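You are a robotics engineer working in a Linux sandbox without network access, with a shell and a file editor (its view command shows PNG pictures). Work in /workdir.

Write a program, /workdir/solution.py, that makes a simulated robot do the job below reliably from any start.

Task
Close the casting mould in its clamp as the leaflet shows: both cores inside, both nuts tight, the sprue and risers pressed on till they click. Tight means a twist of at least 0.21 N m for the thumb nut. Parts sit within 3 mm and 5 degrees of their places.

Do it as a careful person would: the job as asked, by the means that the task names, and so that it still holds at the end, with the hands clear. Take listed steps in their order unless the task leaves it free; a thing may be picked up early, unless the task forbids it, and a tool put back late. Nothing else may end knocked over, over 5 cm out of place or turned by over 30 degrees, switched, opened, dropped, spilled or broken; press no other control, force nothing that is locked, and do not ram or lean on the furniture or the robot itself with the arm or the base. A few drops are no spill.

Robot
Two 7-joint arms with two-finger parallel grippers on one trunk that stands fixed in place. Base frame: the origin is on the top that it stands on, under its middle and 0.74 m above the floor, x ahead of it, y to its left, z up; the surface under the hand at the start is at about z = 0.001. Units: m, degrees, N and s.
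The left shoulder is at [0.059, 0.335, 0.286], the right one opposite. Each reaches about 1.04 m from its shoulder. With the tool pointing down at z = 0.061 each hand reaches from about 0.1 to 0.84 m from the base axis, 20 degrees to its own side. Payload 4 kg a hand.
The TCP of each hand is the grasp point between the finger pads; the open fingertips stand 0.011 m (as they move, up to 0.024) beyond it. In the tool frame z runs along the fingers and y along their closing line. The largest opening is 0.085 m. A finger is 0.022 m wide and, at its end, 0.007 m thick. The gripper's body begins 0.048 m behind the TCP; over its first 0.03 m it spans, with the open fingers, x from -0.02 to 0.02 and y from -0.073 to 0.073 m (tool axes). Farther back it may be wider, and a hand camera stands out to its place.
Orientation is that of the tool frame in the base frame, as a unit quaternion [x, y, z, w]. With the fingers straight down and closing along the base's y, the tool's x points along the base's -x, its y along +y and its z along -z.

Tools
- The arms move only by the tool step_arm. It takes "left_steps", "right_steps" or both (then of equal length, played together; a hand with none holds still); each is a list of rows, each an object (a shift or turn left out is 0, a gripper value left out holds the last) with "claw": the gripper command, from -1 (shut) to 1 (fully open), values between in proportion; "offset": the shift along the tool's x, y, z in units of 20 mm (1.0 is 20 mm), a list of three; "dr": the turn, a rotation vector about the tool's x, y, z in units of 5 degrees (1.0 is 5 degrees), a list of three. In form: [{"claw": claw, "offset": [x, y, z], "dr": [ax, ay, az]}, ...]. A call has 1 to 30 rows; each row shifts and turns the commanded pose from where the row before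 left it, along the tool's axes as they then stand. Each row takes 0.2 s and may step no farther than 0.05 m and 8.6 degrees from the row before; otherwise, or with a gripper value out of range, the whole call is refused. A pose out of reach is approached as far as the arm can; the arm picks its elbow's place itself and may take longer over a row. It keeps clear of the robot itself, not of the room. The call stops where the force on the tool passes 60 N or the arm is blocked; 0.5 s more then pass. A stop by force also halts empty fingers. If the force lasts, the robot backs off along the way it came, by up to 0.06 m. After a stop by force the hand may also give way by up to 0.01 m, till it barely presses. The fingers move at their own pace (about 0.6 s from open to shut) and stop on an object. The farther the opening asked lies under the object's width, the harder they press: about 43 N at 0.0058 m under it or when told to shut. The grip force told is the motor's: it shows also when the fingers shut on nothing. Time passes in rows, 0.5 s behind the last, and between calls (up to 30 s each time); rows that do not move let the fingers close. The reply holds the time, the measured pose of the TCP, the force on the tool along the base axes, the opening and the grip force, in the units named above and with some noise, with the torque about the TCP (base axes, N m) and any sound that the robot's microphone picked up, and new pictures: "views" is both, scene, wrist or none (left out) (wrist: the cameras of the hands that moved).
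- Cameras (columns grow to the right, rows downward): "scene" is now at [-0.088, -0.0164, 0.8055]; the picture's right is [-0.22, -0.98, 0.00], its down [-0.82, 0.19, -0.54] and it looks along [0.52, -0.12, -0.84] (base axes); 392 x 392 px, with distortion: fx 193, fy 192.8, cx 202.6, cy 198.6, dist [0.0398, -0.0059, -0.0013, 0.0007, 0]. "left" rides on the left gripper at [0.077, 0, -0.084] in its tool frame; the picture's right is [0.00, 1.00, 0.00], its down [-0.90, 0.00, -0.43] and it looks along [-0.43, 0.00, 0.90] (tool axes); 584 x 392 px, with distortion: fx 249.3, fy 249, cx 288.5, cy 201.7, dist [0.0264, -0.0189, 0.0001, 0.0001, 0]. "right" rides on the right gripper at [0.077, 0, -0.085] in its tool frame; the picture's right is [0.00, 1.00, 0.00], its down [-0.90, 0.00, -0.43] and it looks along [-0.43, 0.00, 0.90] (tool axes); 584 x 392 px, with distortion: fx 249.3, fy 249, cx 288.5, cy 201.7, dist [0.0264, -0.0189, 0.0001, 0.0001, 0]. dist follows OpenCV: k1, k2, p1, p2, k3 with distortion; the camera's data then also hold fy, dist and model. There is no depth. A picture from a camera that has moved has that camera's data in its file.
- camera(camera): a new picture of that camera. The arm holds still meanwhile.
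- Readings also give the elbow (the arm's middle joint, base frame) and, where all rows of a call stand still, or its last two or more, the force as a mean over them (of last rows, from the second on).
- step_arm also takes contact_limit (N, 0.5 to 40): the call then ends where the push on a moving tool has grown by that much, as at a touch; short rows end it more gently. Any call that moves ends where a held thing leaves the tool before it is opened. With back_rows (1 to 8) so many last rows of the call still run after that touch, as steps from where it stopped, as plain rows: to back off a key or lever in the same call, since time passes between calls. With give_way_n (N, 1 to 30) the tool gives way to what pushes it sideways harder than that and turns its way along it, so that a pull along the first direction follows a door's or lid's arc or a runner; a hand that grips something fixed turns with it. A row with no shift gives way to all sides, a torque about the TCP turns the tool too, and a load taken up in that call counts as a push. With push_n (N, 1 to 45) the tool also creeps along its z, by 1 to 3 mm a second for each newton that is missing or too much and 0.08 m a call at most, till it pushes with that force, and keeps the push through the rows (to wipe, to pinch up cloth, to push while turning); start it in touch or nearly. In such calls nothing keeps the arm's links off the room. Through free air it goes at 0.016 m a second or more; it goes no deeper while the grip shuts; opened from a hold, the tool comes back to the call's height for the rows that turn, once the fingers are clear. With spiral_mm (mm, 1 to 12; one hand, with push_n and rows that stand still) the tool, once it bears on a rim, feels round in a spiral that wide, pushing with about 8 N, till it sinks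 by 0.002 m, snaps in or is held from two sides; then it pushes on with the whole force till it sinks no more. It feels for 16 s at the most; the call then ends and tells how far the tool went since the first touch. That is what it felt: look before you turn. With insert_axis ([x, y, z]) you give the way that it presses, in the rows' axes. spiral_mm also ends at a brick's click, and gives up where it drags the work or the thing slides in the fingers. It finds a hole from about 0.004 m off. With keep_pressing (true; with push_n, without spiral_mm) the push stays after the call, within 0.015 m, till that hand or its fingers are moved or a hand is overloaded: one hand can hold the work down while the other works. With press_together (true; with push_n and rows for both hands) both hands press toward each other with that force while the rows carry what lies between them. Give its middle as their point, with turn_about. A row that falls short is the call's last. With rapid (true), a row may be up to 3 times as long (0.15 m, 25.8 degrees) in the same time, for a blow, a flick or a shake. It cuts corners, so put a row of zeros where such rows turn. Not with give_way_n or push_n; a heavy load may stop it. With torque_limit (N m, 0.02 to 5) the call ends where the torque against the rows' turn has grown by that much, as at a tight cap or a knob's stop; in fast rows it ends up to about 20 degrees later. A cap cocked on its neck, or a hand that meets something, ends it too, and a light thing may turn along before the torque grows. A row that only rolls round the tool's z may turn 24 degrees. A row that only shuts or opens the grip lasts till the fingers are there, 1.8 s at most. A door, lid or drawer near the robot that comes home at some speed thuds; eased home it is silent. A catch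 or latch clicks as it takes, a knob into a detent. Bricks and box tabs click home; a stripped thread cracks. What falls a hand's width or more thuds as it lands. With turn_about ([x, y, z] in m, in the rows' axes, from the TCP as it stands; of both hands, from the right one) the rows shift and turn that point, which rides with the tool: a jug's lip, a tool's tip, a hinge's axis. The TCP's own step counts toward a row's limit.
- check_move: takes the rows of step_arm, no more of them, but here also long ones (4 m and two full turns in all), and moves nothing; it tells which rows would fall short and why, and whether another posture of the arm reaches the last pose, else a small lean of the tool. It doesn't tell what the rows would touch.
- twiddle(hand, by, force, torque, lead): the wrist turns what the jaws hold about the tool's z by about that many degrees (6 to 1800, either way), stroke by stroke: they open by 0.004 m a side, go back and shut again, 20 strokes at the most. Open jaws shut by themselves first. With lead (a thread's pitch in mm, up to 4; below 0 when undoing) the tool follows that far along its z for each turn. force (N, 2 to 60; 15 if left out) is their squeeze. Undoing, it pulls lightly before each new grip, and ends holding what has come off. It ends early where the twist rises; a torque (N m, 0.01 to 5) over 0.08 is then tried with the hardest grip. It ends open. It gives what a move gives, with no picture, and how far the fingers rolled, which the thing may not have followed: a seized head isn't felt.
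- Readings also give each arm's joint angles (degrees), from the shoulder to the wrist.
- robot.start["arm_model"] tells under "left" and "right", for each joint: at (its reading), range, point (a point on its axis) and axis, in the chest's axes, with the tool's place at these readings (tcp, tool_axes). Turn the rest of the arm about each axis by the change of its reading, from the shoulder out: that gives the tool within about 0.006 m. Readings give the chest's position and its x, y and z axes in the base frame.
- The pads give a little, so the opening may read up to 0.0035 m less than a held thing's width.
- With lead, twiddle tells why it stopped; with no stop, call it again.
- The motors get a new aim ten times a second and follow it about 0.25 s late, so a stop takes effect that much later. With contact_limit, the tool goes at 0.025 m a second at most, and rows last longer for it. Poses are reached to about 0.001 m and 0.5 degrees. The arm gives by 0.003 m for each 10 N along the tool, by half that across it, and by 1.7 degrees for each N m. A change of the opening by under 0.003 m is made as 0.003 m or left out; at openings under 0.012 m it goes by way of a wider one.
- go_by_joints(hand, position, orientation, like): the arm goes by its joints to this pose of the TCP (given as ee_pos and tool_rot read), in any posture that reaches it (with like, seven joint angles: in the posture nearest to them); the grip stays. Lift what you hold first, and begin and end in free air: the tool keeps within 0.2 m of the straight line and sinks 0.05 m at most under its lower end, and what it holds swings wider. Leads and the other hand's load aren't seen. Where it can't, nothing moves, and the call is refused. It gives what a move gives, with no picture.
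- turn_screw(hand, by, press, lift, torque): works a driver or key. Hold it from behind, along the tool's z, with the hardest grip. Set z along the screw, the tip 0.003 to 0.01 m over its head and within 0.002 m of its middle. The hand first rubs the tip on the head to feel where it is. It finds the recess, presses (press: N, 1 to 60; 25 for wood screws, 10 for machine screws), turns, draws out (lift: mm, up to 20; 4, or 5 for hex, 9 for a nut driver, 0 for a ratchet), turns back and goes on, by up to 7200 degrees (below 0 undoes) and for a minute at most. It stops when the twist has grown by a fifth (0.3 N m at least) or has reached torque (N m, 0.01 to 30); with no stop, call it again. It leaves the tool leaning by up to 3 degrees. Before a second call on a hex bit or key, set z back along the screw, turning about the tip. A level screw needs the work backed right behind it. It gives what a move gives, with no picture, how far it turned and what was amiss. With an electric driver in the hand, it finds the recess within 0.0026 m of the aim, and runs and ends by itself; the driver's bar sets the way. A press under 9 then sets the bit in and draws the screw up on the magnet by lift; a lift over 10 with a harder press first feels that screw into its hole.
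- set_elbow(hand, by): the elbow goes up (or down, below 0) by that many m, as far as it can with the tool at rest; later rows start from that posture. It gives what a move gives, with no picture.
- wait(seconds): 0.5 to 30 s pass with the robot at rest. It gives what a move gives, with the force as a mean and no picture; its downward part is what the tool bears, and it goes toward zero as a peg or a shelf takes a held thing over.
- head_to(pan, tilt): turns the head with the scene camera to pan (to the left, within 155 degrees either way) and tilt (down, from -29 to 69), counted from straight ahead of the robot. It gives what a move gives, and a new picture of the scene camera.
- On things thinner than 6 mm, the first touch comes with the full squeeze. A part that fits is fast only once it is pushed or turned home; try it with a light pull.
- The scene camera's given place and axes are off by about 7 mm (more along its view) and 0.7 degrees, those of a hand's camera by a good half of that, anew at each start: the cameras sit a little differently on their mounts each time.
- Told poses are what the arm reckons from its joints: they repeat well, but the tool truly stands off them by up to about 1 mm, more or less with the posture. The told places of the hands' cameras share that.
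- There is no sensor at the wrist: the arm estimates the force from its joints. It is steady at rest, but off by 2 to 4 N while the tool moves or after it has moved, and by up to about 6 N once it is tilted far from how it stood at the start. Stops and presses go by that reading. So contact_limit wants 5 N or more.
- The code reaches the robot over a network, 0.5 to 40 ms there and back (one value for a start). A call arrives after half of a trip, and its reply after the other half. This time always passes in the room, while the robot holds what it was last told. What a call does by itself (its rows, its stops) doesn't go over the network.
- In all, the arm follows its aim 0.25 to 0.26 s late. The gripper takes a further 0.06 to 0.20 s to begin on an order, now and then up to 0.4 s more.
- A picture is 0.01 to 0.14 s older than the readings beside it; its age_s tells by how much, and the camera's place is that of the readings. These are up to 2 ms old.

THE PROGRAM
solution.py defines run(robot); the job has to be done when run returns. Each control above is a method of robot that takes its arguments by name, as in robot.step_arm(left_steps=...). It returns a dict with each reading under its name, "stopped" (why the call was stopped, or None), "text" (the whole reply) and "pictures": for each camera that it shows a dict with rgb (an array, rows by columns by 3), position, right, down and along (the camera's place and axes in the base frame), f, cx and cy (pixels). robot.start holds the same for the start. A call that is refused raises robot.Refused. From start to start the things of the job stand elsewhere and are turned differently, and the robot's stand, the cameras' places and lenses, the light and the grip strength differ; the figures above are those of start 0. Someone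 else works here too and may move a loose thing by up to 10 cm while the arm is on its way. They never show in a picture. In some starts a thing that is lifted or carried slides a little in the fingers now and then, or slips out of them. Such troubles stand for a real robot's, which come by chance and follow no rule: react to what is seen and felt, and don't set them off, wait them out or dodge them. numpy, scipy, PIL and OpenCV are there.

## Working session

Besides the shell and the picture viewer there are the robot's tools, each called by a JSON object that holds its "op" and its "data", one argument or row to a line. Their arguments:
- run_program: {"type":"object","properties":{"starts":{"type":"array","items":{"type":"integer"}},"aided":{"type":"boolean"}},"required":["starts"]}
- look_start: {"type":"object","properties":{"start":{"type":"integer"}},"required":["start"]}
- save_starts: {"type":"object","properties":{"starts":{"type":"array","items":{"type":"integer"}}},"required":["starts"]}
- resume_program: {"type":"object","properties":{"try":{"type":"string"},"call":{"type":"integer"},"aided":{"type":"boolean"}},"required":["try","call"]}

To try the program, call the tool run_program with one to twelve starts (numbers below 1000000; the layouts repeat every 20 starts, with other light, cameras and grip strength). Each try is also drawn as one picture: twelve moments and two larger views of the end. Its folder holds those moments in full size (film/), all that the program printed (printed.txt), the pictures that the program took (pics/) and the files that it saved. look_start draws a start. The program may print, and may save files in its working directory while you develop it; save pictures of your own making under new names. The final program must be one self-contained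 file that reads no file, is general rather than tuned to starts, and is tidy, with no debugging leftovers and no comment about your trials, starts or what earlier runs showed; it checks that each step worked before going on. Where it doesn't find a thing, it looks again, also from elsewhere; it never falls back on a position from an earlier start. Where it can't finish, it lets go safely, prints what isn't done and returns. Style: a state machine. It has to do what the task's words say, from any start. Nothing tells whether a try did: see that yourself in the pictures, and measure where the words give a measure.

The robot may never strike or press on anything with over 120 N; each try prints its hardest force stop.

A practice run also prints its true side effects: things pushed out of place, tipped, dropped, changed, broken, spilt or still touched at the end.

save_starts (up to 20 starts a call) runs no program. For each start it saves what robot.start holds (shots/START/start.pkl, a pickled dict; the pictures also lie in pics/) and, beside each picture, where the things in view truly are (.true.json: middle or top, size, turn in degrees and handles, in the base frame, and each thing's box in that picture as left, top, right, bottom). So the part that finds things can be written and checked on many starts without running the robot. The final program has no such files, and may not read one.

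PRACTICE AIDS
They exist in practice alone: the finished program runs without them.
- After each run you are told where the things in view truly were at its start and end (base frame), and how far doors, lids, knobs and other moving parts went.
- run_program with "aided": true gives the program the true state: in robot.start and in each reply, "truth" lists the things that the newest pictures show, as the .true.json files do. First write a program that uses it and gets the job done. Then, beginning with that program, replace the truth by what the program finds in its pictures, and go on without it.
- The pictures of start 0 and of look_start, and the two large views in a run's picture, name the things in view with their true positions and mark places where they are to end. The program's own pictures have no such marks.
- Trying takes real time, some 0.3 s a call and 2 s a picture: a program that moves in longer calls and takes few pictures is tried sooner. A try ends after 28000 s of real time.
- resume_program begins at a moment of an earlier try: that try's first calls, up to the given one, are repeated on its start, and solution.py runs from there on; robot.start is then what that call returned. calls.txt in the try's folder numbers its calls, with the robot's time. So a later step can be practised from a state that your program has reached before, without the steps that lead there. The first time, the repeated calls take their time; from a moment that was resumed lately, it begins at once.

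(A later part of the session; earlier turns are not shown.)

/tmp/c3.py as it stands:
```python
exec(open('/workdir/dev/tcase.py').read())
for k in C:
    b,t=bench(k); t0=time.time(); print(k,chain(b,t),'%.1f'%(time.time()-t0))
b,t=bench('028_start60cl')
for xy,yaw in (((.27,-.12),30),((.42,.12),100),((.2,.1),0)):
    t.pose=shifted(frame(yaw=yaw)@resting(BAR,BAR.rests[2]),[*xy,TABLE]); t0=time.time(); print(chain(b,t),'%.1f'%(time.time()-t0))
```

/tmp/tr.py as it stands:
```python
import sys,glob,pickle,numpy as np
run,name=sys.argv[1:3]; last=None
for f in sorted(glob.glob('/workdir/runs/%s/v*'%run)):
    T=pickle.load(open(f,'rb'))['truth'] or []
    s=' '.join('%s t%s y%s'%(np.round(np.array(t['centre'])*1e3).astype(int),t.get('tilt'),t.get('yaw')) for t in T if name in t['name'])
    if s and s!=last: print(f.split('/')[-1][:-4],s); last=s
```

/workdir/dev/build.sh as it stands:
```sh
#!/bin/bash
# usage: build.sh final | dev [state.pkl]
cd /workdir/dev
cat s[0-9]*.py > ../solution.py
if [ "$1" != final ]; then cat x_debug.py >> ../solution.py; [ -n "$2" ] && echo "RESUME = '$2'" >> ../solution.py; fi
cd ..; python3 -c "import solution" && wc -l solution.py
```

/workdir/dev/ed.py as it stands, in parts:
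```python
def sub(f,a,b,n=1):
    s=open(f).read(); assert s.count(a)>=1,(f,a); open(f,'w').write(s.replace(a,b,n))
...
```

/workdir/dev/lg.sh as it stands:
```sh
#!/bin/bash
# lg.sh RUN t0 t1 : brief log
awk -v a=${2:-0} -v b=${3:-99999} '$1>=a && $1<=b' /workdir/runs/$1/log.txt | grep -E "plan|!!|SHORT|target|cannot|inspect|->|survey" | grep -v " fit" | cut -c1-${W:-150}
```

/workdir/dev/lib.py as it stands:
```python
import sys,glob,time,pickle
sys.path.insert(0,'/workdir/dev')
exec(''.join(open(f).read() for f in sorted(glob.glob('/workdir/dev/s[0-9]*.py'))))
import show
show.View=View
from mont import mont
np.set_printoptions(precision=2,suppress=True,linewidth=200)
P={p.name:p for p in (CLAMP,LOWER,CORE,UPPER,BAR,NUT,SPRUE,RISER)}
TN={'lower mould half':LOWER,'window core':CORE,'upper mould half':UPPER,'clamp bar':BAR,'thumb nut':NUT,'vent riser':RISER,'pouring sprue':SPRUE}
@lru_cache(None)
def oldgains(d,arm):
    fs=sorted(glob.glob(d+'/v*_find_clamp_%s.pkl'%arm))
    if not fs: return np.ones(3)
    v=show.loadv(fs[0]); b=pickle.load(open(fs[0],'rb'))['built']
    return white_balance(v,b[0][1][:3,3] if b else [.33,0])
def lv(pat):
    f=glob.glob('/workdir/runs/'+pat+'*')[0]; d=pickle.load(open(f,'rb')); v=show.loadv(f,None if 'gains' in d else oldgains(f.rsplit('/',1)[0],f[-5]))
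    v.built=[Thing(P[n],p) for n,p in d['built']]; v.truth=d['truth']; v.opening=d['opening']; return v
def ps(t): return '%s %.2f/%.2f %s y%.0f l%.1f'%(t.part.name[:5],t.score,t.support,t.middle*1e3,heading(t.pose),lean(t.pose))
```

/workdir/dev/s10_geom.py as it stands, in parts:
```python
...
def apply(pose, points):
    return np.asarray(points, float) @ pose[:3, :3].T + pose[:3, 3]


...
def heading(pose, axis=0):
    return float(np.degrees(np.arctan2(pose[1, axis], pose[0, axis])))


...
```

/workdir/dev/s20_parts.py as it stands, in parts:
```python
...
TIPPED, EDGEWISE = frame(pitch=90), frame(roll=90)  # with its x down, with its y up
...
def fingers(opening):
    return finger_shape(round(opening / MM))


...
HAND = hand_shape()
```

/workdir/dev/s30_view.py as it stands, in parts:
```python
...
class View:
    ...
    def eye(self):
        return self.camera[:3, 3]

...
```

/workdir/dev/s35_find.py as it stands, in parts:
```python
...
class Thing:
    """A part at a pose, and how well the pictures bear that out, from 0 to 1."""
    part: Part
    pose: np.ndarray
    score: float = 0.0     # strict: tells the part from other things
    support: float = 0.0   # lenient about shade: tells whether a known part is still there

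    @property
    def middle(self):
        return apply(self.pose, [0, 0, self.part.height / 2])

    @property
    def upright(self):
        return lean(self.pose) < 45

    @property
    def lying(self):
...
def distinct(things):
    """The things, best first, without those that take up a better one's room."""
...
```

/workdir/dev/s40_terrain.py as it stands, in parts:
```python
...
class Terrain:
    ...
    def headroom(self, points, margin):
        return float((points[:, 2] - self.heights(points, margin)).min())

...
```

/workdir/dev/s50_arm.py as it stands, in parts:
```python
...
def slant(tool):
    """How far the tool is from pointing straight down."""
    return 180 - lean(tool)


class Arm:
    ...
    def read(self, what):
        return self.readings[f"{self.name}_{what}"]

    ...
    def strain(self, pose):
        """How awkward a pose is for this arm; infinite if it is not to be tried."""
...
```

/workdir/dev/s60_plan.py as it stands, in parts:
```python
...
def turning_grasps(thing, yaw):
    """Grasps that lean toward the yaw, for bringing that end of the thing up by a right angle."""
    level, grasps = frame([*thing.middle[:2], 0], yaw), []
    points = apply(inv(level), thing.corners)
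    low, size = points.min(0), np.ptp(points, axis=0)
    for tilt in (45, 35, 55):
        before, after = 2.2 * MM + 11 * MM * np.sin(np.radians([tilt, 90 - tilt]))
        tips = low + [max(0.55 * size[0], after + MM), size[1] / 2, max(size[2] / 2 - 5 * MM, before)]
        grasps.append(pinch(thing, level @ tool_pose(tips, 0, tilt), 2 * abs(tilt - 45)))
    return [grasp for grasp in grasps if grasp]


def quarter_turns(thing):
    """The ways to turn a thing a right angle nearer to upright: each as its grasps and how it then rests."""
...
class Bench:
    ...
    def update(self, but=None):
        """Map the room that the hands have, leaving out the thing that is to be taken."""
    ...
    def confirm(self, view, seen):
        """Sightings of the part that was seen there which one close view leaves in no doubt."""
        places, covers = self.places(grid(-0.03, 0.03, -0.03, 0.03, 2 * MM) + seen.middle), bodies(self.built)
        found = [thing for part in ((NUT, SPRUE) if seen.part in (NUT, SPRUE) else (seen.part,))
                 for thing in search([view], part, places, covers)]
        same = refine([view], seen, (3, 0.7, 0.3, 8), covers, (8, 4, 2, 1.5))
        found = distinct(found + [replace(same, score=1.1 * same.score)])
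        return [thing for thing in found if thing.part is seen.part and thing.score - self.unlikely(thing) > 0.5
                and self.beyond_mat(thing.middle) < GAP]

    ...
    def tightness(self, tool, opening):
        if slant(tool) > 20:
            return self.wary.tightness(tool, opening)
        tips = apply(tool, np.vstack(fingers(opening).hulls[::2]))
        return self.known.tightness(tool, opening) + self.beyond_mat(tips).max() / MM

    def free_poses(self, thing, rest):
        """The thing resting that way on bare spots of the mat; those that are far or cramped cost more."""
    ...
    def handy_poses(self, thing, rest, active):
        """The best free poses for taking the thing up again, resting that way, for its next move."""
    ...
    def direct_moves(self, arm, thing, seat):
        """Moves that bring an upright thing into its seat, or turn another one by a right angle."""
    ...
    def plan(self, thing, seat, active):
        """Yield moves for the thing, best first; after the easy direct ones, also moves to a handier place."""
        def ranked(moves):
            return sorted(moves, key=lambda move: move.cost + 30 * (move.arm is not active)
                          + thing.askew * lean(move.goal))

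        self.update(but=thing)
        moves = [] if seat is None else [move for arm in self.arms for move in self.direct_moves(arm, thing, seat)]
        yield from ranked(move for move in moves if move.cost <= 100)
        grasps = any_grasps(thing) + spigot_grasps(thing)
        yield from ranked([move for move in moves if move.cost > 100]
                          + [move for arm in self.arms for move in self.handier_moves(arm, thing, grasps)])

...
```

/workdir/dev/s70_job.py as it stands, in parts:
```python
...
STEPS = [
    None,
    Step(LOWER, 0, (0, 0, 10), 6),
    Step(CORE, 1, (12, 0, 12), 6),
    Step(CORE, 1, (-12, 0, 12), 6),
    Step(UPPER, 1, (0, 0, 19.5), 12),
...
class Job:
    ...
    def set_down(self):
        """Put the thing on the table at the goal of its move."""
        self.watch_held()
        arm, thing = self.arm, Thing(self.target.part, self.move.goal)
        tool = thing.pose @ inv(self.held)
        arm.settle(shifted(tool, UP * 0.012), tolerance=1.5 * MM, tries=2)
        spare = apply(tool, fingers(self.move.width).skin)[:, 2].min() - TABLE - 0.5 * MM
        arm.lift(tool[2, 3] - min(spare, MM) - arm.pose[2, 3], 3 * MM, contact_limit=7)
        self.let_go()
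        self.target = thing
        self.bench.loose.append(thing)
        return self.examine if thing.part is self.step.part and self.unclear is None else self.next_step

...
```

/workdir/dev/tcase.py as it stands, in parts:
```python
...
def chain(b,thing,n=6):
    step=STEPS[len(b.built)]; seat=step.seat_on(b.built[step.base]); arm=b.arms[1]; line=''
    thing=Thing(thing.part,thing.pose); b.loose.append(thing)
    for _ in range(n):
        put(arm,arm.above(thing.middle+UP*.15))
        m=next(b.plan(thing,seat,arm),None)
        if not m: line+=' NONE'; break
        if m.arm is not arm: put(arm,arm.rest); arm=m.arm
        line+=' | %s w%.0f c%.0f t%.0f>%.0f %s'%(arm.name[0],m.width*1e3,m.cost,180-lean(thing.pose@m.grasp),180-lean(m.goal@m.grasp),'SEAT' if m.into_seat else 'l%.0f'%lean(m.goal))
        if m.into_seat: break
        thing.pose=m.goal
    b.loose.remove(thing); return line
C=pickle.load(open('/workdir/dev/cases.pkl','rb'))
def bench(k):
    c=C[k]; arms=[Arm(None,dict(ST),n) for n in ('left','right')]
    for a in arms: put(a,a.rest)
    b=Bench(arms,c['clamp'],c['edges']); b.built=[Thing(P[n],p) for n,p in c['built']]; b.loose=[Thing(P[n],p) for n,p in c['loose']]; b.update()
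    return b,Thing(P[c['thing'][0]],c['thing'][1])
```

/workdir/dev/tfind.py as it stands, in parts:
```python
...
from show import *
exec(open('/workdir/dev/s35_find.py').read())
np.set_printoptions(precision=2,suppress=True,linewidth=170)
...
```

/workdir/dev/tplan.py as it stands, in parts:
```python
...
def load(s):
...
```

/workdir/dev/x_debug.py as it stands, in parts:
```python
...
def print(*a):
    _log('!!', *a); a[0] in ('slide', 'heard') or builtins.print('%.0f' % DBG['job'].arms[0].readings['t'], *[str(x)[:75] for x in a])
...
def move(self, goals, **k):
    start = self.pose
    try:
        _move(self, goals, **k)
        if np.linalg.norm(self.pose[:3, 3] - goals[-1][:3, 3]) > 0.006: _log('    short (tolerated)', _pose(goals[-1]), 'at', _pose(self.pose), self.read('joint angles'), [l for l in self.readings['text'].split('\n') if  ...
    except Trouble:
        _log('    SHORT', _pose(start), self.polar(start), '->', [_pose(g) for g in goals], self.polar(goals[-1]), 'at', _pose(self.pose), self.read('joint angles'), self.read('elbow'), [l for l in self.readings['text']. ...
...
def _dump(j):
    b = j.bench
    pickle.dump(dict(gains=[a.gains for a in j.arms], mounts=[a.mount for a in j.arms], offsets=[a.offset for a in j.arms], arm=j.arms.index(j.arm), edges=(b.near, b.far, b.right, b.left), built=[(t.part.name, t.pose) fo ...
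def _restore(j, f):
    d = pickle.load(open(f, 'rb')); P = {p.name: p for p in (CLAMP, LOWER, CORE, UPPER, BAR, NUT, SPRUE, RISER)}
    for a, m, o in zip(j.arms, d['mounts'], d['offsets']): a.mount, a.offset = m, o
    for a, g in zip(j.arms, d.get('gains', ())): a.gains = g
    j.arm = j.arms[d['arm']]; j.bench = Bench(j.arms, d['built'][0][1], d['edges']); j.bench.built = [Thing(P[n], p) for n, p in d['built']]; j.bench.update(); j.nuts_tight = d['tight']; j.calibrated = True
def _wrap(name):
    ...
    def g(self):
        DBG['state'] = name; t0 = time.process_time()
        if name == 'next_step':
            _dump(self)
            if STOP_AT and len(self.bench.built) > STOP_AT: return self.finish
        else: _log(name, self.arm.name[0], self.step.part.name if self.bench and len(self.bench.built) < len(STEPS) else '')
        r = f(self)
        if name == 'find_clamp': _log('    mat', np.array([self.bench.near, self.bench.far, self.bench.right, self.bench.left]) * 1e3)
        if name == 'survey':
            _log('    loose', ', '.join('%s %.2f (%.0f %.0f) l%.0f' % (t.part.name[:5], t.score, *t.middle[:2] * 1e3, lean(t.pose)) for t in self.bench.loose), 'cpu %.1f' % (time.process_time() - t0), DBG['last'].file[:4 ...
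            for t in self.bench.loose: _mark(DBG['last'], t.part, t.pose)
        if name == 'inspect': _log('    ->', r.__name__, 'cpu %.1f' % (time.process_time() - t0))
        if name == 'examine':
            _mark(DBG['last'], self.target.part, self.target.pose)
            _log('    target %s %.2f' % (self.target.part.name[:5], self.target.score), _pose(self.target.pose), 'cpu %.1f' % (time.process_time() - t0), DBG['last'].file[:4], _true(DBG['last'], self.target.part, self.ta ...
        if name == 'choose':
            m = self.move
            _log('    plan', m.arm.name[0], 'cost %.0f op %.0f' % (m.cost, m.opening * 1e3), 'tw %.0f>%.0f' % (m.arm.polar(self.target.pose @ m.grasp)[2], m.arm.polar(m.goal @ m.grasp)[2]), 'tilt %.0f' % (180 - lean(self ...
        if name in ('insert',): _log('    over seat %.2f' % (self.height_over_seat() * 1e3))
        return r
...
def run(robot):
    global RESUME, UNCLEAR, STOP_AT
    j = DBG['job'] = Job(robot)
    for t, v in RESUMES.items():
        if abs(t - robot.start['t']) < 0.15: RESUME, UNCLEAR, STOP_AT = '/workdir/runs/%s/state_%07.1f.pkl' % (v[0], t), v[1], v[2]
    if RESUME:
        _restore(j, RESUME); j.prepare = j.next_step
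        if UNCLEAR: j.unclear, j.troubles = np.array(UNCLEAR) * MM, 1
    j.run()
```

View /workdir/a.png

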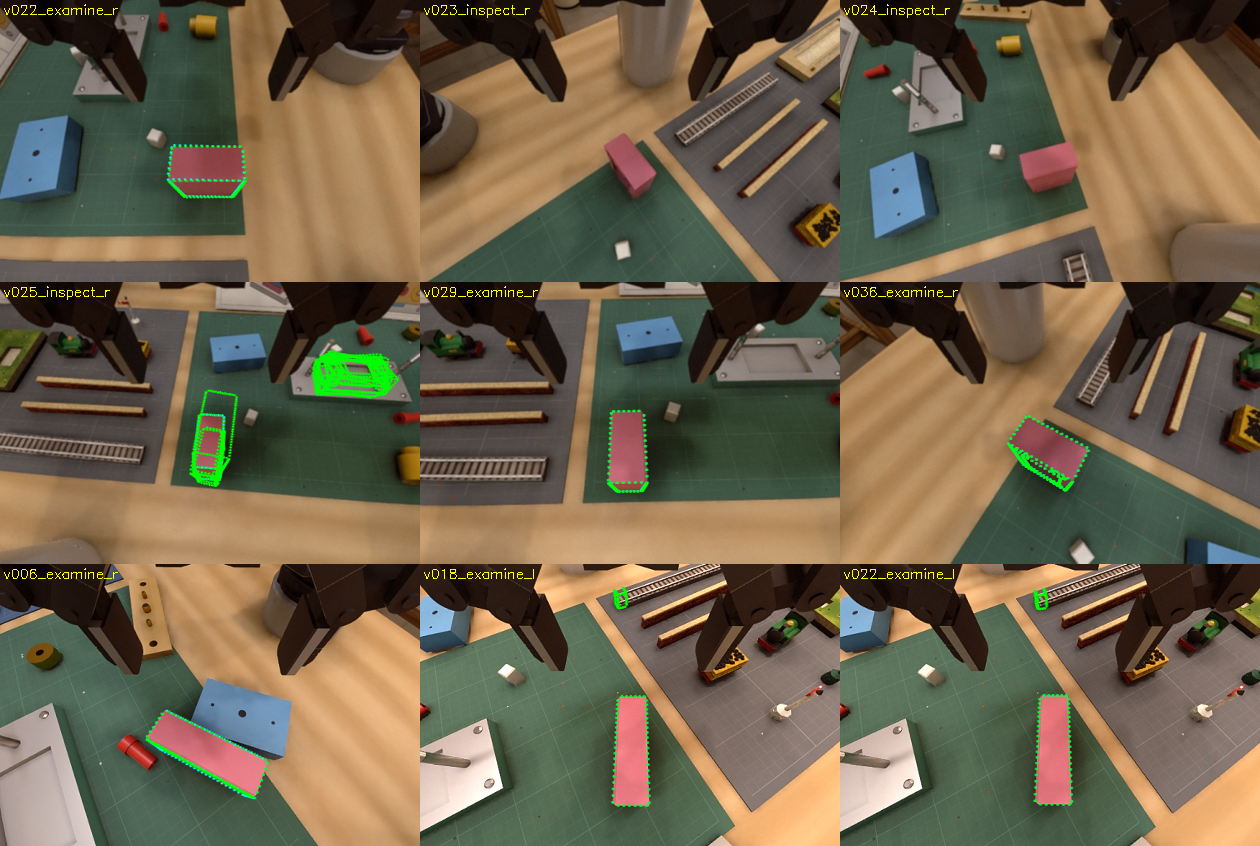

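```bash
cd /workdir/dev; cat > /tmp/c6.py <<'EOF'
exec(open('/workdir/dev/tcase.py').read())
b,t=bench('028_start57lo'); b.loose.append(t); b.update(but=t)
H=b.handy_poses(t,EDGEWISE,b.arms[0]); print(len(H))
for pose,c in H[:6]:
    t.pose=pose
    (grasps,rest),=quarter_turns(t); goals=b.free_poses(t,rest)
    print(t.middle,heading(pose,2),round(c),len(goals),[[round(m.cost) for m in b.direct_moves(a,t,np.eye(4))][:1] for a in b.arms])
    for g in grasps:
        for a in b.arms:
            if a.strain(pose@g.grasp)<np.inf:
                ok=[(round(b.wary.headroom(apply(p@g.grasp,HAND.skin),4)*1e3,1),round(b.wary.headroom(apply(p@g.grasp,fingers(.085).skin),1)*1e3,1)) for p,c in goals if a.strain(p@g.grasp)<np.inf]
                print('   ',a.name,round(slant(pose@g.grasp)),b.tightness(pose@g.grasp,.085),len(ok),sorted(ok,key=lambda o:-min(o))[:4])
EOF
python3 /tmp/c6.py
```

```text
52
[0.3  0.24 0.03] -90.0 65 318 [[], [178]]
    right 45 0 20 [(5.7, 6.9), (5.7, 6.9), (5.7, 6.9), (5.7, 6.9)]
    right 35 0 10 [(-17.9, 5.4), (-17.9, -10.6), (-17.9, 5.4), (-55.1, 5.4)]
    right 55 inf 69 [(29.6, 8.6), (29.6, 8.6), (29.6, 8.6), (29.6, 8.6)]
[0.4  0.24 0.03] -120.00000000000001 70 318 [[], [181]]
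    right 45 0 20 [(5.7, 6.9), (5.7, 6.9), (5.7, 6.9), (5.7, 6.9)]
    right 35 0 10 [(-17.9, 5.4), (-17.9, -10.6), (-17.9, 5.4), (-55.1, 5.4)]
    right 55 inf 69 [(29.6, 8.6), (29.6, 8.6), (29.6, 8.6), (29.6, 8.6)]
[0.38 0.24 0.03] -120.00000000000001 81 318 [[], [183]]
    right 45 0 20 [(5.7, 6.9), (5.7, 6.9), (5.7, 6.9), (5.7, 6.9)]
    right 35 0 10 [(-17.9, 5.4), (-17.9, -10.6), (-17.9, 5.4), (-55.1, 5.4)]
    right 55 inf 69 [(29.6, 8.6), (29.6, 8.6), (29.6, 8.6), (29.6, 8.6)]
[0.38 0.24 0.03] -90.0 81 318 [[], [190]]
    right 45 0 20 [(5.7, 6.9), (5.7, 6.9), (5.7, 6.9), (5.7, 6.9)]
    right 35 0 10 [(-17.9, 5.4), (-17.9, -10.6), (-17.9, 5.4), (-55.1, 5.4)]
[0.4  0.24 0.03] -90.0 87 318 [[], [194]]
    right 45 0 20 [(5.7, 6.9), (5.7, 6.9), (5.7, 6.9), (5.7, 6.9)]
    right 35 0 10 [(-17.9, 5.4), (-17.9, -10.6), (-17.9, 5.4), (-55.1, 5.4)]
[0.4  0.21 0.03] -90.0 89 318 [[], [195]]
    right 45 0 20 [(5.7, 6.9), (5.7, 6.9), (5.7, 6.9), (5.7, 6.9)]
    right 35 0 10 [(-17.9, 5.4), (-17.9, -10.6), (-17.9, 5.4), (-55.1, 5.4)]
```

```bash
cd /workdir/dev; python3 - <<'EOF'
from ed import *
f='s35_find.py'
sub(f,'''is still there

    @property''','''is still there
    placed: bool = False   # the robot has set it down like this

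    @property''')
f='s60_plan.py'
sub(f,"for tilt in (45, 35, 55):","for tilt in (45, 50, 40, 55, 35):")
sub(f,'''        found = distinct(found + [replace(same, score=1.1 * same.score)])
''','''        trust = max(1.1 * same.score, 0.9 * same.support * seen.placed)
        found = distinct(found + [replace(same, score=trust, placed=seen.placed)])
''')
sub(f,'''        yield from ranked(move for move in moves if move.cost <= 100)
''','''        easy = 220 if thing.placed else 100
        yield from ranked(move for move in moves if move.cost <= easy)
''')
sub(f,"if move.cost > 100]","if move.cost > easy]")
f='s70_job.py'
sub(f,"Thing(self.target.part, self.move.goal)\n        tool","Thing(self.target.part, self.move.goal, placed=True)\n        tool")
f='x_debug.py'
sub(f,"tight=j.nuts_tight)","tight=j.nuts_tight, loose=[(t.part.name, t.pose, t.score) for t in b.loose if t is not j.target])")
sub(f,"j.bench.update(); j.nuts_tight","j.bench.loose = [Thing(P[n], p, s, s) for n, p, s in d.get('loose', ())]; j.bench.update(); j.nuts_tight")
sub(f,"        r = f(self)\n","        if name == 'choose':\n            b = self.bench; pickle.dump(dict(clamp=b.built[0].pose, edges=b.edges, built=[(t.part.name, t.pose) for t in b.built], loose=[(t.part.name, t.pose) for t in b.loose if t is not self.target], thing=(self.target.part.name, self.target.pose)), open('choose_%07.1f.pkl' % self.arm.readings['t'], 'wb'))\n        r = f(self)\n")
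import pickle
C=pickle.load(open('cases.pkl','rb'))
for k,t in (('028_start57lo',99.2),('028_start58lo',97.7),('028_start62lo',98.3),('028_start60cl',697.9),('028_start60up',167.9)):
    p='/workdir/runs/%s/state_%07.1f.pkl'%(k[:-2],t); d=pickle.load(open(p,'rb')); d['loose']=[(n,q,.9) for n,q in C[k]['loose']]; pickle.dump(d,open(p,'wb'))
EOF
sed -i "s/        thing.pose=m.goal$/        thing.pose=m.goal; thing.placed=True/" tcase.py; python3 /tmp/c3.py
cd ..; dev/build.sh dev; cat >> solution.py <<'EOF'
RESUMES = {99.2: ('028_start57', (212,163,95), 1), 97.7: ('028_start58', (389,46,54), 1), 98.3: ('028_start62', (324,18,95), 1), 167.9: ('028_start60', (338,6,46), 2), 697.9: ('028_start60', (339,-5,100), 5)}
EOF
```

```text
028_start57lo  | r w80 c184 t40>50 l90 | r w80 c262 t0>0 l90 | r w80 c178 t45>45 l0 | r w50 c37 t0>0 SEAT 2.4
028_start58lo  | r w80 c274 t21>40 l0 | r w50 c40 t0>0 SEAT 1.9
028_start62lo  | r w80 c403 t20>19 l90 | r w80 c89 t50>40 l0 | r w50 c46 t0>0 SEAT 1.1
028_start60cl  | r w9 c298 t0>0 l0 | r w40 c32 t0>0 SEAT 0.4
028_start60up  | r w50 c164 t0>0 l90 | r w50 c44 t45>45 l0 | r w50 c44 t0>0 SEAT 1.5
 | r w40 c344 t0>0 l153 | r w40 c121 t45>45 l90 | r w40 c199 t0>0 l90 | r w40 c53 t45>45 l0 | r w40 c47 t0>0 SEAT 2.0
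 | r w40 c161 t35>55 l90 | r w40 c192 t0>0 l90 | r w40 c53 t45>45 l0 | r w40 c47 t0>0 SEAT 2.0
 | r w40 c290 t0>0 l153 | r w40 c104 t45>45 l90 | r w40 c207 t0>0 l90 | r w40 c53 t45>45 l0 | r w40 c47 t0>0 SEAT 2.3
2067 solution.py
```

{"op": "resume_program", "data": {
  "try": "028_start57",
  "call": 46,
  "aided": true
}}

```text
start 57: the program ran to its end; ended at 237 s after 82 calls; force stops 0; side effects: none; picture: runs/032_start57/film.png
truly, at the start (base frame, m): lower mould half middle [0.16, 0.187, 0.014], turned -177.0 degrees; window core middle [0.408, -0.167, 0.014], turned -64.0 degrees; window core middle [0.26, 0.16, 0.014], turned -59.0 degrees; upper mould half middle [0.171, 0.074, 0.015], turned -48.0 degrees; clamp bar middle [0.17, -0.113, 0.011], turned 72.0 degrees; thumb nut middle [0.446, 0.026, 0.01], turned 149.0 degrees; vent riser middle [0.438, 0.097, 0.009], turned -116.0 degrees; thumb nut middle [0.3, -0.109, 0.01], turned -151.0 degrees; vent riser middle [0.256, 0.05, 0.009], turned 113.0 degrees; pouring sprue middle [0.412, -0.082, 0.017], turned 124.0 degrees; mould leaflet middle [0.594, 0.06, 0.133], turned -90.0 degrees; loft floor middle [0.393, -0.296, 0.019], turned -87.0 degrees; model coal wagon middle [0.368, 0.375, 0.016], turned -94.0 degrees; sluice gate middle [0.298, -0.276, 0.022], turned -94.0 degrees; model railway signal middle [0.443, 0.399, 0.028], turned -90.0 degrees; short stone wall middle [0.228, -0.251, 0.026], turned 0.0 degrees
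truly, at the end (base frame, m): lower mould half middle [0.338, 0.045, 0.024], turned 90.0 degrees; window core middle [0.408, -0.167, 0.014], turned -64.0 degrees; upper mould half middle [0.171, 0.073, 0.015], turned -47.0 degrees; clamp bar middle [0.17, -0.113, 0.011], turned 72.0 degrees; thumb nut middle [0.446, 0.026, 0.01], turned 149.0 degrees; vent riser middle [0.438, 0.097, 0.009], turned -116.0 degrees; thumb nut middle [0.3, -0.109, 0.01], turned -151.0 degrees; pouring sprue middle [0.412, -0.082, 0.017], turned 124.0 degrees; model steam engine middle [0.368, 0.475, 0.022], turned -85.0 degrees; scenic mill base middle [0.323, -0.581, 0.027], turned -90.0 degrees; model poplar tree middle [0.333, -0.411, 0.039], turned -85.0 degrees; long brick parapet middle [0.3, 0.42, 0.011], turned -90.0 degrees; model lamp post middle [0.443, 0.485, 0.027], turned -90.0 degrees; millstone middle [0.203, -0.511, 0.008], turned -90.0 degrees; long brick parapet middle [0.258, 0.42, 0.011], turned -89.0 degrees; scenic river base middle [0.343, 0.685, 0.01], turned -90.0 degrees
237 Not done: core not fitted; core not fitted; upper mould half not fitted; cl
```

{"op": "resume_program", "data": {
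  "try": "028_start58",
  "call": 45,
  "aided": true
}}

```text
start 58: the program ran to its end; ended at 181 s after 47 calls; force stops 0; side effects: none; picture: runs/033_start58/film.png
truly, at the start (base frame, m): lower mould half middle [0.417, 0.163, 0.014], turned 180.0 degrees; window core middle [0.51, 0.029, 0.014], turned -63.0 degrees; window core middle [0.51, -0.086, 0.014], turned 132.0 degrees; upper mould half middle [0.479, 0.251, 0.016], turned 157.0 degrees; clamp bar middle [0.217, -0.079, 0.011], turned -23.0 degrees; thumb nut middle [0.234, 0.15, 0.01], turned -121.0 degrees; vent riser middle [0.278, 0.081, 0.009], turned -13.0 degrees; thumb nut middle [0.462, 0.026, 0.01], turned 42.0 degrees; vent riser middle [0.516, 0.172, 0.009], turned -125.0 degrees; pouring sprue middle [0.354, -0.157, 0.017], turned 60.0 degrees; model coal wagon middle [0.418, 0.375, 0.016], turned -94.0 degrees; mould leaflet middle [0.642, 0.045, 0.133], turned -90.0 degrees; model railway signal middle [0.493, 0.399, 0.028], turned -90.0 degrees; short stone wall middle [0.278, -0.251, 0.026], turned 0.0 degrees; sluice gate middle [0.348, -0.276, 0.022], turned -94.0 degrees; long brick parapet middle [0.35, 0.42, 0.011], turned -90.0 degrees
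truly, at the end (base frame, m): lower mould half middle [0.388, 0.045, 0.024], turned 90.0 degrees; window core middle [0.51, 0.029, 0.014], turned -63.0 degrees; window core middle [0.51, -0.086, 0.014], turned 132.0 degrees; upper mould half middle [0.479, 0.251, 0.016], turned 157.0 degrees; clamp bar middle [0.217, -0.079, 0.011], turned -23.0 degrees; thumb nut middle [0.234, 0.15, 0.01], turned -121.0 degrees; vent riser middle [0.278, 0.081, 0.009], turned -13.0 degrees; thumb nut middle [0.462, 0.026, 0.01], turned 42.0 degrees; vent riser middle [0.516, 0.172, 0.009], turned -125.0 degrees; pouring sprue middle [0.354, -0.157, 0.017], turned 60.0 degrees; scenic mill base middle [0.373, -0.581, 0.027], turned -90.0 degrees; millstone middle [0.253, -0.511, 0.008], turned -90.0 degrees; model poplar tree middle [0.383, -0.411, 0.039], turned -85.0 degrees; model steam engine middle [0.418, 0.475, 0.022], turned -85.0 degrees; stone window wall middle [0.298, -0.391, 0.026], turned -92.0 degrees; long brick parapet middle [0.308, 0.42, 0.011], turned -89.0 degrees
181 Not done: core not fitted; core not fitted; upper mould half not fitted; cl
```

{"op": "resume_program", "data": {
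  "try": "028_start62",
  "call": 44,
  "aided": true
}}

```text
start 62: the program ran to its end; ended at 210 s after 66 calls; force stops 0; side effects: none; picture: runs/034_start62/film.png
truly, at the start (base frame, m): lower mould half middle [0.177, 0.153, 0.014], turned 145.0 degrees; window core middle [0.389, 0.003, 0.014], turned 31.0 degrees; window core middle [0.262, 0.137, 0.014], turned -111.0 degrees; upper mould half middle [0.374, 0.16, 0.016], turned -79.0 degrees; clamp bar middle [0.22, -0.177, 0.011], turned 159.0 degrees; thumb nut middle [0.366, -0.173, 0.01], turned -128.0 degrees; vent riser middle [0.278, -0.084, 0.009], turned -77.0 degrees; thumb nut middle [0.455, -0.157, 0.01], turned -153.0 degrees; vent riser middle [0.44, -0.065, 0.009], turned 2.0 degrees; pouring sprue middle [0.225, -0.031, 0.017], turned -21.0 degrees; mould leaflet middle [0.596, -0.009, 0.133], turned -91.0 degrees; model coal wagon middle [0.368, 0.325, 0.016], turned -94.0 degrees; short stone wall middle [0.228, -0.301, 0.026], turned 0.0 degrees; sluice gate middle [0.298, -0.326, 0.022], turned -94.0 degrees; loft floor middle [0.393, -0.346, 0.019], turned -87.0 degrees; model railway signal middle [0.443, 0.349, 0.028], turned -90.0 degrees
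truly, at the end (base frame, m): lower mould half middle [0.338, -0.005, 0.024], turned -90.0 degrees; window core middle [0.389, 0.003, 0.014], turned 31.0 degrees; window core middle [0.262, 0.137, 0.014], turned -111.0 degrees; upper mould half middle [0.374, 0.16, 0.016], turned -79.0 degrees; clamp bar middle [0.22, -0.177, 0.011], turned 159.0 degrees; thumb nut middle [0.366, -0.173, 0.01], turned -128.0 degrees; vent riser middle [0.281, -0.084, 0.009], turned 2.0 degrees; thumb nut middle [0.455, -0.157, 0.01], turned -153.0 degrees; vent riser middle [0.44, -0.065, 0.009], turned 2.0 degrees; pouring sprue middle [0.213, -0.061, 0.016], turned -102.0 degrees; model poplar tree middle [0.333, -0.461, 0.039], turned -85.0 degrees; scenic mill base middle [0.323, -0.631, 0.027], turned -90.0 degrees; stone window wall middle [0.248, -0.441, 0.026], turned -92.0 degrees; scenic river base middle [0.343, 0.635, 0.01], turned -90.0 degrees; model steam engine middle [0.368, 0.425, 0.022], turned -85.0 degrees; millstone middle [0.203, -0.561, 0.008], turned -90.0 degrees
210 Not done: core not fitted; core not fitted; upper mould half not fitted; cl
```

{"op": "resume_program", "data": {
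  "try": "028_start60",
  "call": 80,
  "aided": true
}}

```text
start 60: the program ran to its end; ended at 243 s after 53 calls; force stops 0; side effects: none; picture: runs/035_start60/film.png
truly, at the start (base frame, m): lower mould half middle [0.232, 0.109, 0.014], turned -102.0 degrees; window core middle [0.329, 0.09, 0.014], turned -66.0 degrees; window core middle [0.284, -0.008, 0.014], turned -108.0 degrees; upper mould half middle [0.375, 0.165, 0.016], turned 159.0 degrees; clamp bar middle [0.216, -0.109, 0.011], turned 13.0 degrees; thumb nut middle [0.235, -0.205, 0.01], turned 119.0 degrees; thumb nut middle [0.433, -0.127, 0.01], turned -89.0 degrees; vent riser middle [0.419, -0.052, 0.009], turned 176.0 degrees; pouring sprue middle [0.382, -0.233, 0.017], turned -103.0 degrees; mould leaflet middle [0.592, -0.005, 0.133], turned -90.0 degrees; model coal wagon middle [0.368, 0.325, 0.016], turned -94.0 degrees; model railway signal middle [0.443, 0.349, 0.028], turned -90.0 degrees; loft floor middle [0.393, -0.346, 0.019], turned -87.0 degrees; long brick parapet middle [0.3, 0.37, 0.011], turned -90.0 degrees; sluice gate middle [0.298, -0.326, 0.022], turned -94.0 degrees; model steam engine middle [0.368, 0.425, 0.022], turned -85.0 degrees
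truly, at the end (base frame, m): lower mould half middle [0.338, -0.005, 0.024], turned -90.0 degrees; window core middle [0.329, 0.09, 0.014], turned -66.0 degrees; window core middle [0.338, 0.007, 0.036], turned 90.0 degrees; upper mould half middle [0.375, 0.165, 0.016], turned 159.0 degrees; clamp bar middle [0.216, -0.109, 0.011], turned 13.0 degrees; thumb nut middle [0.235, -0.205, 0.01], turned 119.0 degrees; vent riser middle [0.224, 0.021, 0.009], turned -132.0 degrees; thumb nut middle [0.433, -0.127, 0.01], turned -89.0 degrees; vent riser middle [0.419, -0.052, 0.009], turned 176.0 degrees; pouring sprue middle [0.382, -0.233, 0.017], turned -103.0 degrees; model poplar tree middle [0.333, -0.461, 0.039], turned -85.0 degrees; stone window wall middle [0.248, -0.441, 0.026], turned -92.0 degrees; scenic mill base middle [0.323, -0.631, 0.027], turned -90.0 degrees; scenic river base middle [0.343, 0.635, 0.01], turned -90.0 degrees; millstone middle [0.203, -0.561, 0.008], turned -90.0 degrees; model steam engine middle [0.368, 0.425, 0.022], turned -85.0 degrees
243 Not done: core not fitted; upper mould half not fitted; clamp bar not fitte
```

{"op": "resume_program", "data": {
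  "try": "028_start60",
  "call": 395,
  "aided": true
}}

```text
start 60: the program ran to its end; ended at 883 s after 93 calls; force stops 1, the hardest at 60 N; side effects: none; picture: runs/036_start60/film.png
truly, at the start (base frame, m): lower mould half middle [0.232, 0.109, 0.014], turned -102.0 degrees; window core middle [0.329, 0.09, 0.014], turned -66.0 degrees; window core middle [0.284, -0.008, 0.014], turned -108.0 degrees; upper mould half middle [0.375, 0.165, 0.016], turned 159.0 degrees; clamp bar middle [0.216, -0.109, 0.011], turned 13.0 degrees; thumb nut middle [0.235, -0.205, 0.01], turned 119.0 degrees; thumb nut middle [0.433, -0.127, 0.01], turned -89.0 degrees; vent riser middle [0.419, -0.052, 0.009], turned 176.0 degrees; pouring sprue middle [0.382, -0.233, 0.017], turned -103.0 degrees; mould leaflet middle [0.592, -0.005, 0.133], turned -90.0 degrees; model coal wagon middle [0.368, 0.325, 0.016], turned -94.0 degrees; model railway signal middle [0.443, 0.349, 0.028], turned -90.0 degrees; loft floor middle [0.393, -0.346, 0.019], turned -87.0 degrees; long brick parapet middle [0.3, 0.37, 0.011], turned -90.0 degrees; sluice gate middle [0.298, -0.326, 0.022], turned -94.0 degrees; model steam engine middle [0.368, 0.425, 0.022], turned -85.0 degrees
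truly, at the end (base frame, m): 
712 find_clamp: the clamp is not to be seen
726 find_clamp: the clamp is not to be seen
738 find_clamp: the clamp is not to be seen
750 find_clamp: the clamp is not to be seen
762 find_clamp: the clamp is not to be seen
774 find_clamp: the clamp is not to be seen
787 find_clamp: the clamp is not to be seen
800 find_clamp: the clamp is not to be seen
824 calibrate: the left arm fell short of its goal (None)
843 find_clamp: the clamp is not to be seen
859 find_clamp: the left arm fell short of its goal (None)
876 find_clamp: the right arm fell short of its goal (None)
884 Not done: lower mould half not fitted; core not fitted; core not fitted; up
```

```bash
cd /workdir; head -3 runs/036_start60/log.txt; head -3 runs/036_start60/calls.txt; sed -n 392,397p runs/028_start60/calls.txt; for r in 032_start57 033_start58 034_start62 035_start60; do echo == $r; dev/lg.sh $r; done
```

```text
 695.4 prepare l 
 707.0 find_clamp l 
 712.5     fit1 clamp 0.05/0.32 [318.3 43.3 6.6] y-0.6 l1.8 moved [ 0.36 -0.98  4.66] v000 
1 1.2 s step_arm
2 2.6 s step_arm
3 10.3 s go_by_joints
392 692.2 s step_arm
393 695.6 s step_arm
394 696.5 s step_arm
395 697.9 s step_arm
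396 697.9 s check_move
397 702.5 s step_arm
== 032_start57
  99.2 inspect r lower mould half
 111.7     -> choose cpu 11.4
 111.7     plan r cost 194 op 85 tw 179>205 tilt 40 [252.5 -150.9 27.0] y0.0 l90.0 cpu 1.0
 142.2 !! slide lower mould half [0.4 0.  3.9] v005
 153.4     target lower 0.88 [254.1 -149.0 27.5] y-172.4 l90.3 cpu 2.9 v006 TRUE-est [-0.13 -0.98 -0.43] tilt 90
 153.4     plan r cost 259 op 38 tw 138>113 tilt 0 [301.4 249.3 27.0] y0.0 l90.0 cpu 1.1
 182.7     target lower 0.82 [301.6 248.9 27.4] y-11.2 l89.8 cpu 2.3 v010 TRUE-est [ 0.5   0.09 -0.45] tilt 90
 182.7     plan r cost 176 op 85 tw 215>124 tilt 45 [201.4 212.0 2.0] y-90.0 l0.0 cpu 0.2
 202.0 !! slide lower mould half [ 0.3 -0.   3.9] v013
 211.8     target lower 1.10 [204.1 212.2 2.5] y-89.1 l0.0 cpu 2.2 v014 TRUE-est [-0.12 -0.21 -0.54] tilt 0
 211.8     plan r cost 35 op 64 tw 196>216 tilt 0 seat cpu 0.1
== 033_start58
  97.7 inspect r lower mould half
 111.9     -> choose cpu 11.0
 111.9     plan r cost 283 op 85 tw 111>220 tilt 21 [331.5 216.7 2.0] y0.0 l0.0 cpu 1.9
 145.7 !! slide lower mould half [-1.6  0.   0.8] v005
 155.3     target lower 1.10 [332.2 217.4 1.8] y0.2 l0.0 cpu 2.2 v006 TRUE-est [-0.24 -0.38  0.22] tilt 0
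 155.3     plan r cost 36 op 64 tw 116>221 tilt 0 seat cpu 0.1
== 034_start62
  98.3 inspect r lower mould half
 112.9     -> choose cpu 12.1
 112.9     plan r cost 414 op 85 tw 78>193 tilt 20 [203.2 200.6 27.0] y151.1 l90.0 cpu 0.9
 152.2     target lower 0.73 [202.8 204.0 26.8] y165.9 l89.9 cpu 2.4 v006 TRUE-est [-0.76 -1.    0.18] tilt 90
 152.2     plan r cost 88 op 85 tw 207>152 tilt 50 [202.6 63.6 2.0] y120.0 l0.0 cpu 0.1
 180.6     target lower 1.10 [203.2 63.5 2.1] y120.5 l0.1 cpu 2.3 v010 TRUE-est [-0.24 -0.47 -0.05] tilt 0
 180.6     plan r cost 43 op 64 tw 230>220 tilt 0 seat cpu 0.1
== 035_start60
 167.9 inspect r core
 182.4     -> choose cpu 6.9
 182.4     plan r cost 229 op 20 tw 133>164 tilt 6 [419.2 7.3 2.0] y120.0 l0.0 cpu 1.2
 214.0     target core 1.10 [419.0 7.5 2.0] y118.9 l0.1 cpu 0.3 v006 TRUE-est [0.03 0.44 0.53] tilt 0
 214.0     plan r cost 6 op 27 tw 166>220 tilt 0 seat cpu 0.1
```

```bash
cd /workdir; sed -i "s/abs(t - robot.start\['t'\]) < 0.15/abs(t - robot.start['t']) < 3.5/" dev/x_debug.py; for d in runs/026_* runs/025_* runs/024_*; do r=$(basename $d); x=$(python3 /tmp/tr.py $r "clamp bar" 2>/dev/null | grep -E "t1[0-9][0-9]" | head -1); [ -n "$x" ] && echo $r $x $(grep "INJECT clamp" $d/printed.txt); done
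```

```text
026_start40 v046_inspect_l [428 -29 12] t153 y-75.0 314 INJECT clamp bar [ 10. -22. 11.]
026_start43 v038_inspect_r [281 7 15] t141 y-90.0 266 INJECT clamp bar [-14. 14. 0.]
026_start44 v041_inspect_r [378 26 12] t153 y70.0 278 INJECT clamp bar [21. -7. 7.]
```

```bash
cd /workdir; for s in 40 43 44; do r=026_start$s; grep -A4 "INJECT clamp" runs/$r/log.txt | cut -c1-110 | grep -E "inspect"; t=$(grep -A6 "INJECT clamp" runs/$r/log.txt | grep -m1 inspect | awk '{print $1}'); grep " $t s" runs/$r/calls.txt | head -2; ls runs/$r/state_*$t.pkl; done
cat > dev/addloose.py <<'EOF'
"""addloose.py RUN t : put the last survey's true loose things into an older state file"""
exec(open('/workdir/dev/lib.py').read())
import re
run,t=sys.argv[1],float(sys.argv[2])
vs=[m for tt,m in re.findall(r'([\d.]+) +loose .* (v\d\d\d)\n',open('/workdir/runs/%s/log.txt'%run).read()) if float(tt)<t]
d=pickle.load(open(glob.glob('/workdir/runs/%s/%s*'%(run,vs[-1]))[0],'rb'))
p='/workdir/runs/%s/state_%07.1f.pkl'%(run,t); s=pickle.load(open(p,'rb'))
s['loose']=[(n,q,.9) for n,q in d['items'] if n!=STEPS[len(s['built'])].part.name and any(TN.get(x['name']) is P[n] and np.linalg.norm(x['centre']-Thing(P[n],q).middle)<.01 for x in d['truth'])]
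pickle.dump(s,open(p,'wb')); print(len(s['loose']))
EOF
```

```text
 316.6 inspect l clamp bar
189 316.6 s step_arm
190 316.6 s check_move
runs/026_start40/state_00316.6.pkl
 268.9 inspect r clamp bar
156 268.9 s step_arm
runs/026_start43/state_00268.9.pkl
 281.1 inspect r clamp bar
160 281.1 s step_arm
161 281.1 s check_move
runs/026_start44/state_00281.1.pkl
```

```bash
cd /workdir; python3 dev/addloose.py 026_start40 316.6; python3 dev/addloose.py 026_start43 268.9; python3 dev/addloose.py 026_start44 281.1
dev/build.sh dev; cat >> solution.py <<'EOF'
RESUMES = {697.9: ('028_start60', (339,-5,100), 5), 316.6: ('026_start40', (400,-20,80), 5), 268.9: ('026_start43', (320,10,80), 5), 281.1: ('026_start44', (360,10,80), 5)}
EOF
```

```text
5
5
5
2067 solution.py
```

{"op": "resume_program", "data": {
  "try": "028_start60",
  "call": 395,
  "aided": true
}}

```text
start 60: the program ran to its end; ended at 1801 s after 428 calls; force stops 0; side effects: none; picture: runs/037_start60/film.png
truly, at the start (base frame, m): lower mould half middle [0.232, 0.109, 0.014], turned -102.0 degrees; window core middle [0.329, 0.09, 0.014], turned -66.0 degrees; window core middle [0.284, -0.008, 0.014], turned -108.0 degrees; upper mould half middle [0.375, 0.165, 0.016], turned 159.0 degrees; clamp bar middle [0.216, -0.109, 0.011], turned 13.0 degrees; thumb nut middle [0.235, -0.205, 0.01], turned 119.0 degrees; thumb nut middle [0.433, -0.127, 0.01], turned -89.0 degrees; vent riser middle [0.419, -0.052, 0.009], turned 176.0 degrees; pouring sprue middle [0.382, -0.233, 0.017], turned -103.0 degrees; mould leaflet middle [0.592, -0.005, 0.133], turned -90.0 degrees; model coal wagon middle [0.368, 0.325, 0.016], turned -94.0 degrees; model railway signal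 middle [0.443, 0.349, 0.028], turned -90.0 degrees; loft floor middle [0.393, -0.346, 0.019], turned -87.0 degrees; long brick parapet middle [0.3, 0.37, 0.011], turned -90.0 degrees; sluice gate middle [0.298, -0.326, 0.022], turned -94.0 degrees; model steam engine middle [0.368, 0.425, 0.022], turned -85.0 degrees
truly, at the end (base frame, m): 
747 grasp: the fingers met something on the way down to the clamp bar
880 grasp: the clamp bar is not between the fingers
908 choose: no way to take the clamp bar
956 choose: no way to take the clamp bar
1004 choose: no way to take the clamp bar
1061 choose: no way to take the clamp bar
1109 choose: no way to take the clamp bar
1314 carry: the right arm fell short of its goal (stopped in row 14 (right hand)
1692 choose: no way to take the clamp bar
1713 choose: no way to take the clamp bar
1761 choose: no way to take the clamp bar
1801 Not done: clamp bar not fitted; thumb nut not fitted; thumb nut not fitted;
```

{"op": "resume_program", "data": {
  "try": "026_start40",
  "call": 189,
  "aided": true
}}

```text
start 40: the program ran to its end; ended at 856 s after 162 calls; force stops 0; side effects: none; picture: runs/038_start40/film.png
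truly, at the start (base frame, m): lower mould half middle [0.232, 0.109, 0.014], turned -102.0 degrees; window core middle [0.329, 0.09, 0.014], turned -66.0 degrees; window core middle [0.284, -0.008, 0.014], turned -108.0 degrees; upper mould half middle [0.375, 0.165, 0.016], turned 159.0 degrees; clamp bar middle [0.216, -0.109, 0.011], turned 13.0 degrees; thumb nut middle [0.235, -0.205, 0.01], turned 119.0 degrees; vent riser middle [0.224, 0.021, 0.009], turned -132.0 degrees; thumb nut middle [0.433, -0.127, 0.01], turned -89.0 degrees; vent riser middle [0.419, -0.052, 0.009], turned 176.0 degrees; pouring sprue middle [0.382, -0.233, 0.017], turned -103.0 degrees; mould leaflet middle [0.592, -0.005, 0.133], turned -90.0 degrees; model railway signal middle [0.443, 0.349, 0.028], turned -90.0 degrees; model coal wagon middle [0.368, 0.325, 0.016], turned -94.0 degrees; model lamp post middle [0.443, 0.435, 0.027], turned -90.0 degrees; model steam engine middle [0.368, 0.425, 0.022], turned -85.0 degrees; loft floor middle [0.393, -0.346, 0.019], turned -87.0 degrees
truly, at the end (base frame, m): lower mould half middle [0.338, -0.005, 0.024], turned -90.0 degrees; upper mould half middle [0.338, -0.005, 0.046], turned 90.0 degrees; clamp bar middle [0.428, -0.029, 0.012], turned -75.0 degrees; thumb nut middle [0.235, -0.205, 0.01], turned 119.0 degrees; vent riser middle [0.224, 0.021, 0.009], turned -132.0 degrees; thumb nut middle [0.433, -0.127, 0.01], turned -89.0 degrees; vent riser middle [0.463, -0.069, 0.009], turned -89.0 degrees; pouring sprue middle [0.382, -0.233, 0.017], turned -103.0 degrees; model poplar tree middle [0.333, -0.461, 0.039], turned -85.0 degrees; stone window wall middle [0.248, -0.441, 0.026], turned -92.0 degrees; scenic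 mill base middle [0.323, -0.631, 0.027], turned -90.0 degrees; scenic river base middle [0.343, 0.635, 0.01], turned -90.0 degrees; model steam engine middle [0.368, 0.425, 0.022], turned -85.0 degrees; millstone middle [0.203, -0.561, 0.008], turned -90.0 degrees; stone door wall middle [0.198, -0.441, 0.026], turned -88.0 degrees; viaduct deck middle [0.213, 0.635, 0.013], turned -90.0 degrees
329 choose: no way to take the clamp bar
374 choose: no way to take the clamp bar
426 choose: no way to take the clamp bar
473 choose: no way to take the clamp bar
521 choose: no way to take the clamp bar
575 choose: no way to take the clamp bar
623 choose: no way to take the clamp bar
670 choose: no way to take the clamp bar
724 choose: no way to take the clamp bar
772 choose: no way to take the clamp bar
820 choose: no way to take the clamp bar
856 Not done: clamp bar not fitted; thumb nut not fitted; thumb nut not fitted;
```

{"op": "resume_program", "data": {
  "try": "026_start43",
  "call": 156,
  "aided": true
}}

```text
start 43: the program ran to its end; ended at 824 s after 162 calls; force stops 0; side effects: none; picture: runs/039_start43/film.png
truly, at the start (base frame, m): lower mould half middle [0.233, 0.102, 0.014], turned 128.0 degrees; window core middle [0.422, -0.043, 0.014], turned -68.0 degrees; upper mould half middle [0.399, 0.151, 0.016], turned 28.0 degrees; clamp bar middle [0.246, -0.13, 0.011], turned -101.0 degrees; thumb nut middle [0.165, -0.22, 0.01], turned 99.0 degrees; vent riser middle [0.325, -0.141, 0.009], turned -24.0 degrees; thumb nut middle [0.263, 0.02, 0.01], turned -71.0 degrees; vent riser middle [0.306, 0.088, 0.009], turned 173.0 degrees; pouring sprue middle [0.381, -0.149, 0.017], turned -98.0 degrees; loft floor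 middle [0.393, -0.346, 0.019], turned -87.0 degrees; mould leaflet middle [0.592, -0.005, 0.133], turned -90.0 degrees; sluice gate middle [0.298, -0.326, 0.022], turned -94.0 degrees; model poplar tree middle [0.333, -0.461, 0.039], turned -85.0 degrees; short stone wall middle [0.228, -0.301, 0.026], turned 0.0 degrees; short stone wall middle [0.228, -0.351, 0.026], turned 0.0 degrees; model coal wagon middle [0.368, 0.325, 0.016], turned -94.0 degrees
truly, at the end (base frame, m): lower mould half middle [0.338, -0.005, 0.024], turned 90.0 degrees; window core middle [0.338, 0.006, 0.036], turned 0.0 degrees; upper mould half middle [0.338, -0.005, 0.046], turned 90.0 degrees; clamp bar middle [0.281, 0.007, 0.015], turned -90.0 degrees; thumb nut middle [0.165, -0.22, 0.01], turned 99.0 degrees; vent riser middle [0.325, -0.141, 0.009], turned -24.0 degrees; thumb nut middle [0.262, 0.02, 0.01], turned -72.0 degrees; vent riser middle [0.306, 0.088, 0.009], turned 173.0 degrees; pouring sprue middle [0.381, -0.149, 0.017], turned -98.0 degrees; model poplar tree middle [0.333, -0.461, 0.039], turned -85.0 degrees; stone window wall middle [0.248, -0.441, 0.026], turned -92.0 degrees; scenic mill base middle [0.323, -0.631, 0.027], turned -90.0 degrees; scenic river base middle [0.343, 0.635, 0.01], turned -90.0 degrees; millstone middle [0.203, -0.561, 0.008], turned -90.0 degrees; model steam engine middle [0.368, 0.425, 0.022], turned -85.0 degrees; stone door wall middle [0.198, -0.441, 0.026], turned -88.0 degrees
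284 choose: no way to take the clamp bar
331 choose: no way to take the clamp bar
386 choose: no way to take the clamp bar
434 choose: no way to take the clamp bar
482 choose: no way to take the clamp bar
537 choose: no way to take the clamp bar
585 choose: no way to take the clamp bar
633 choose: no way to take the clamp bar
688 choose: no way to take the clamp bar
736 choose: no way to take the clamp bar
784 choose: no way to take the clamp bar
824 Not done: clamp bar not fitted; thumb nut not fitted; thumb nut not fitted;
```

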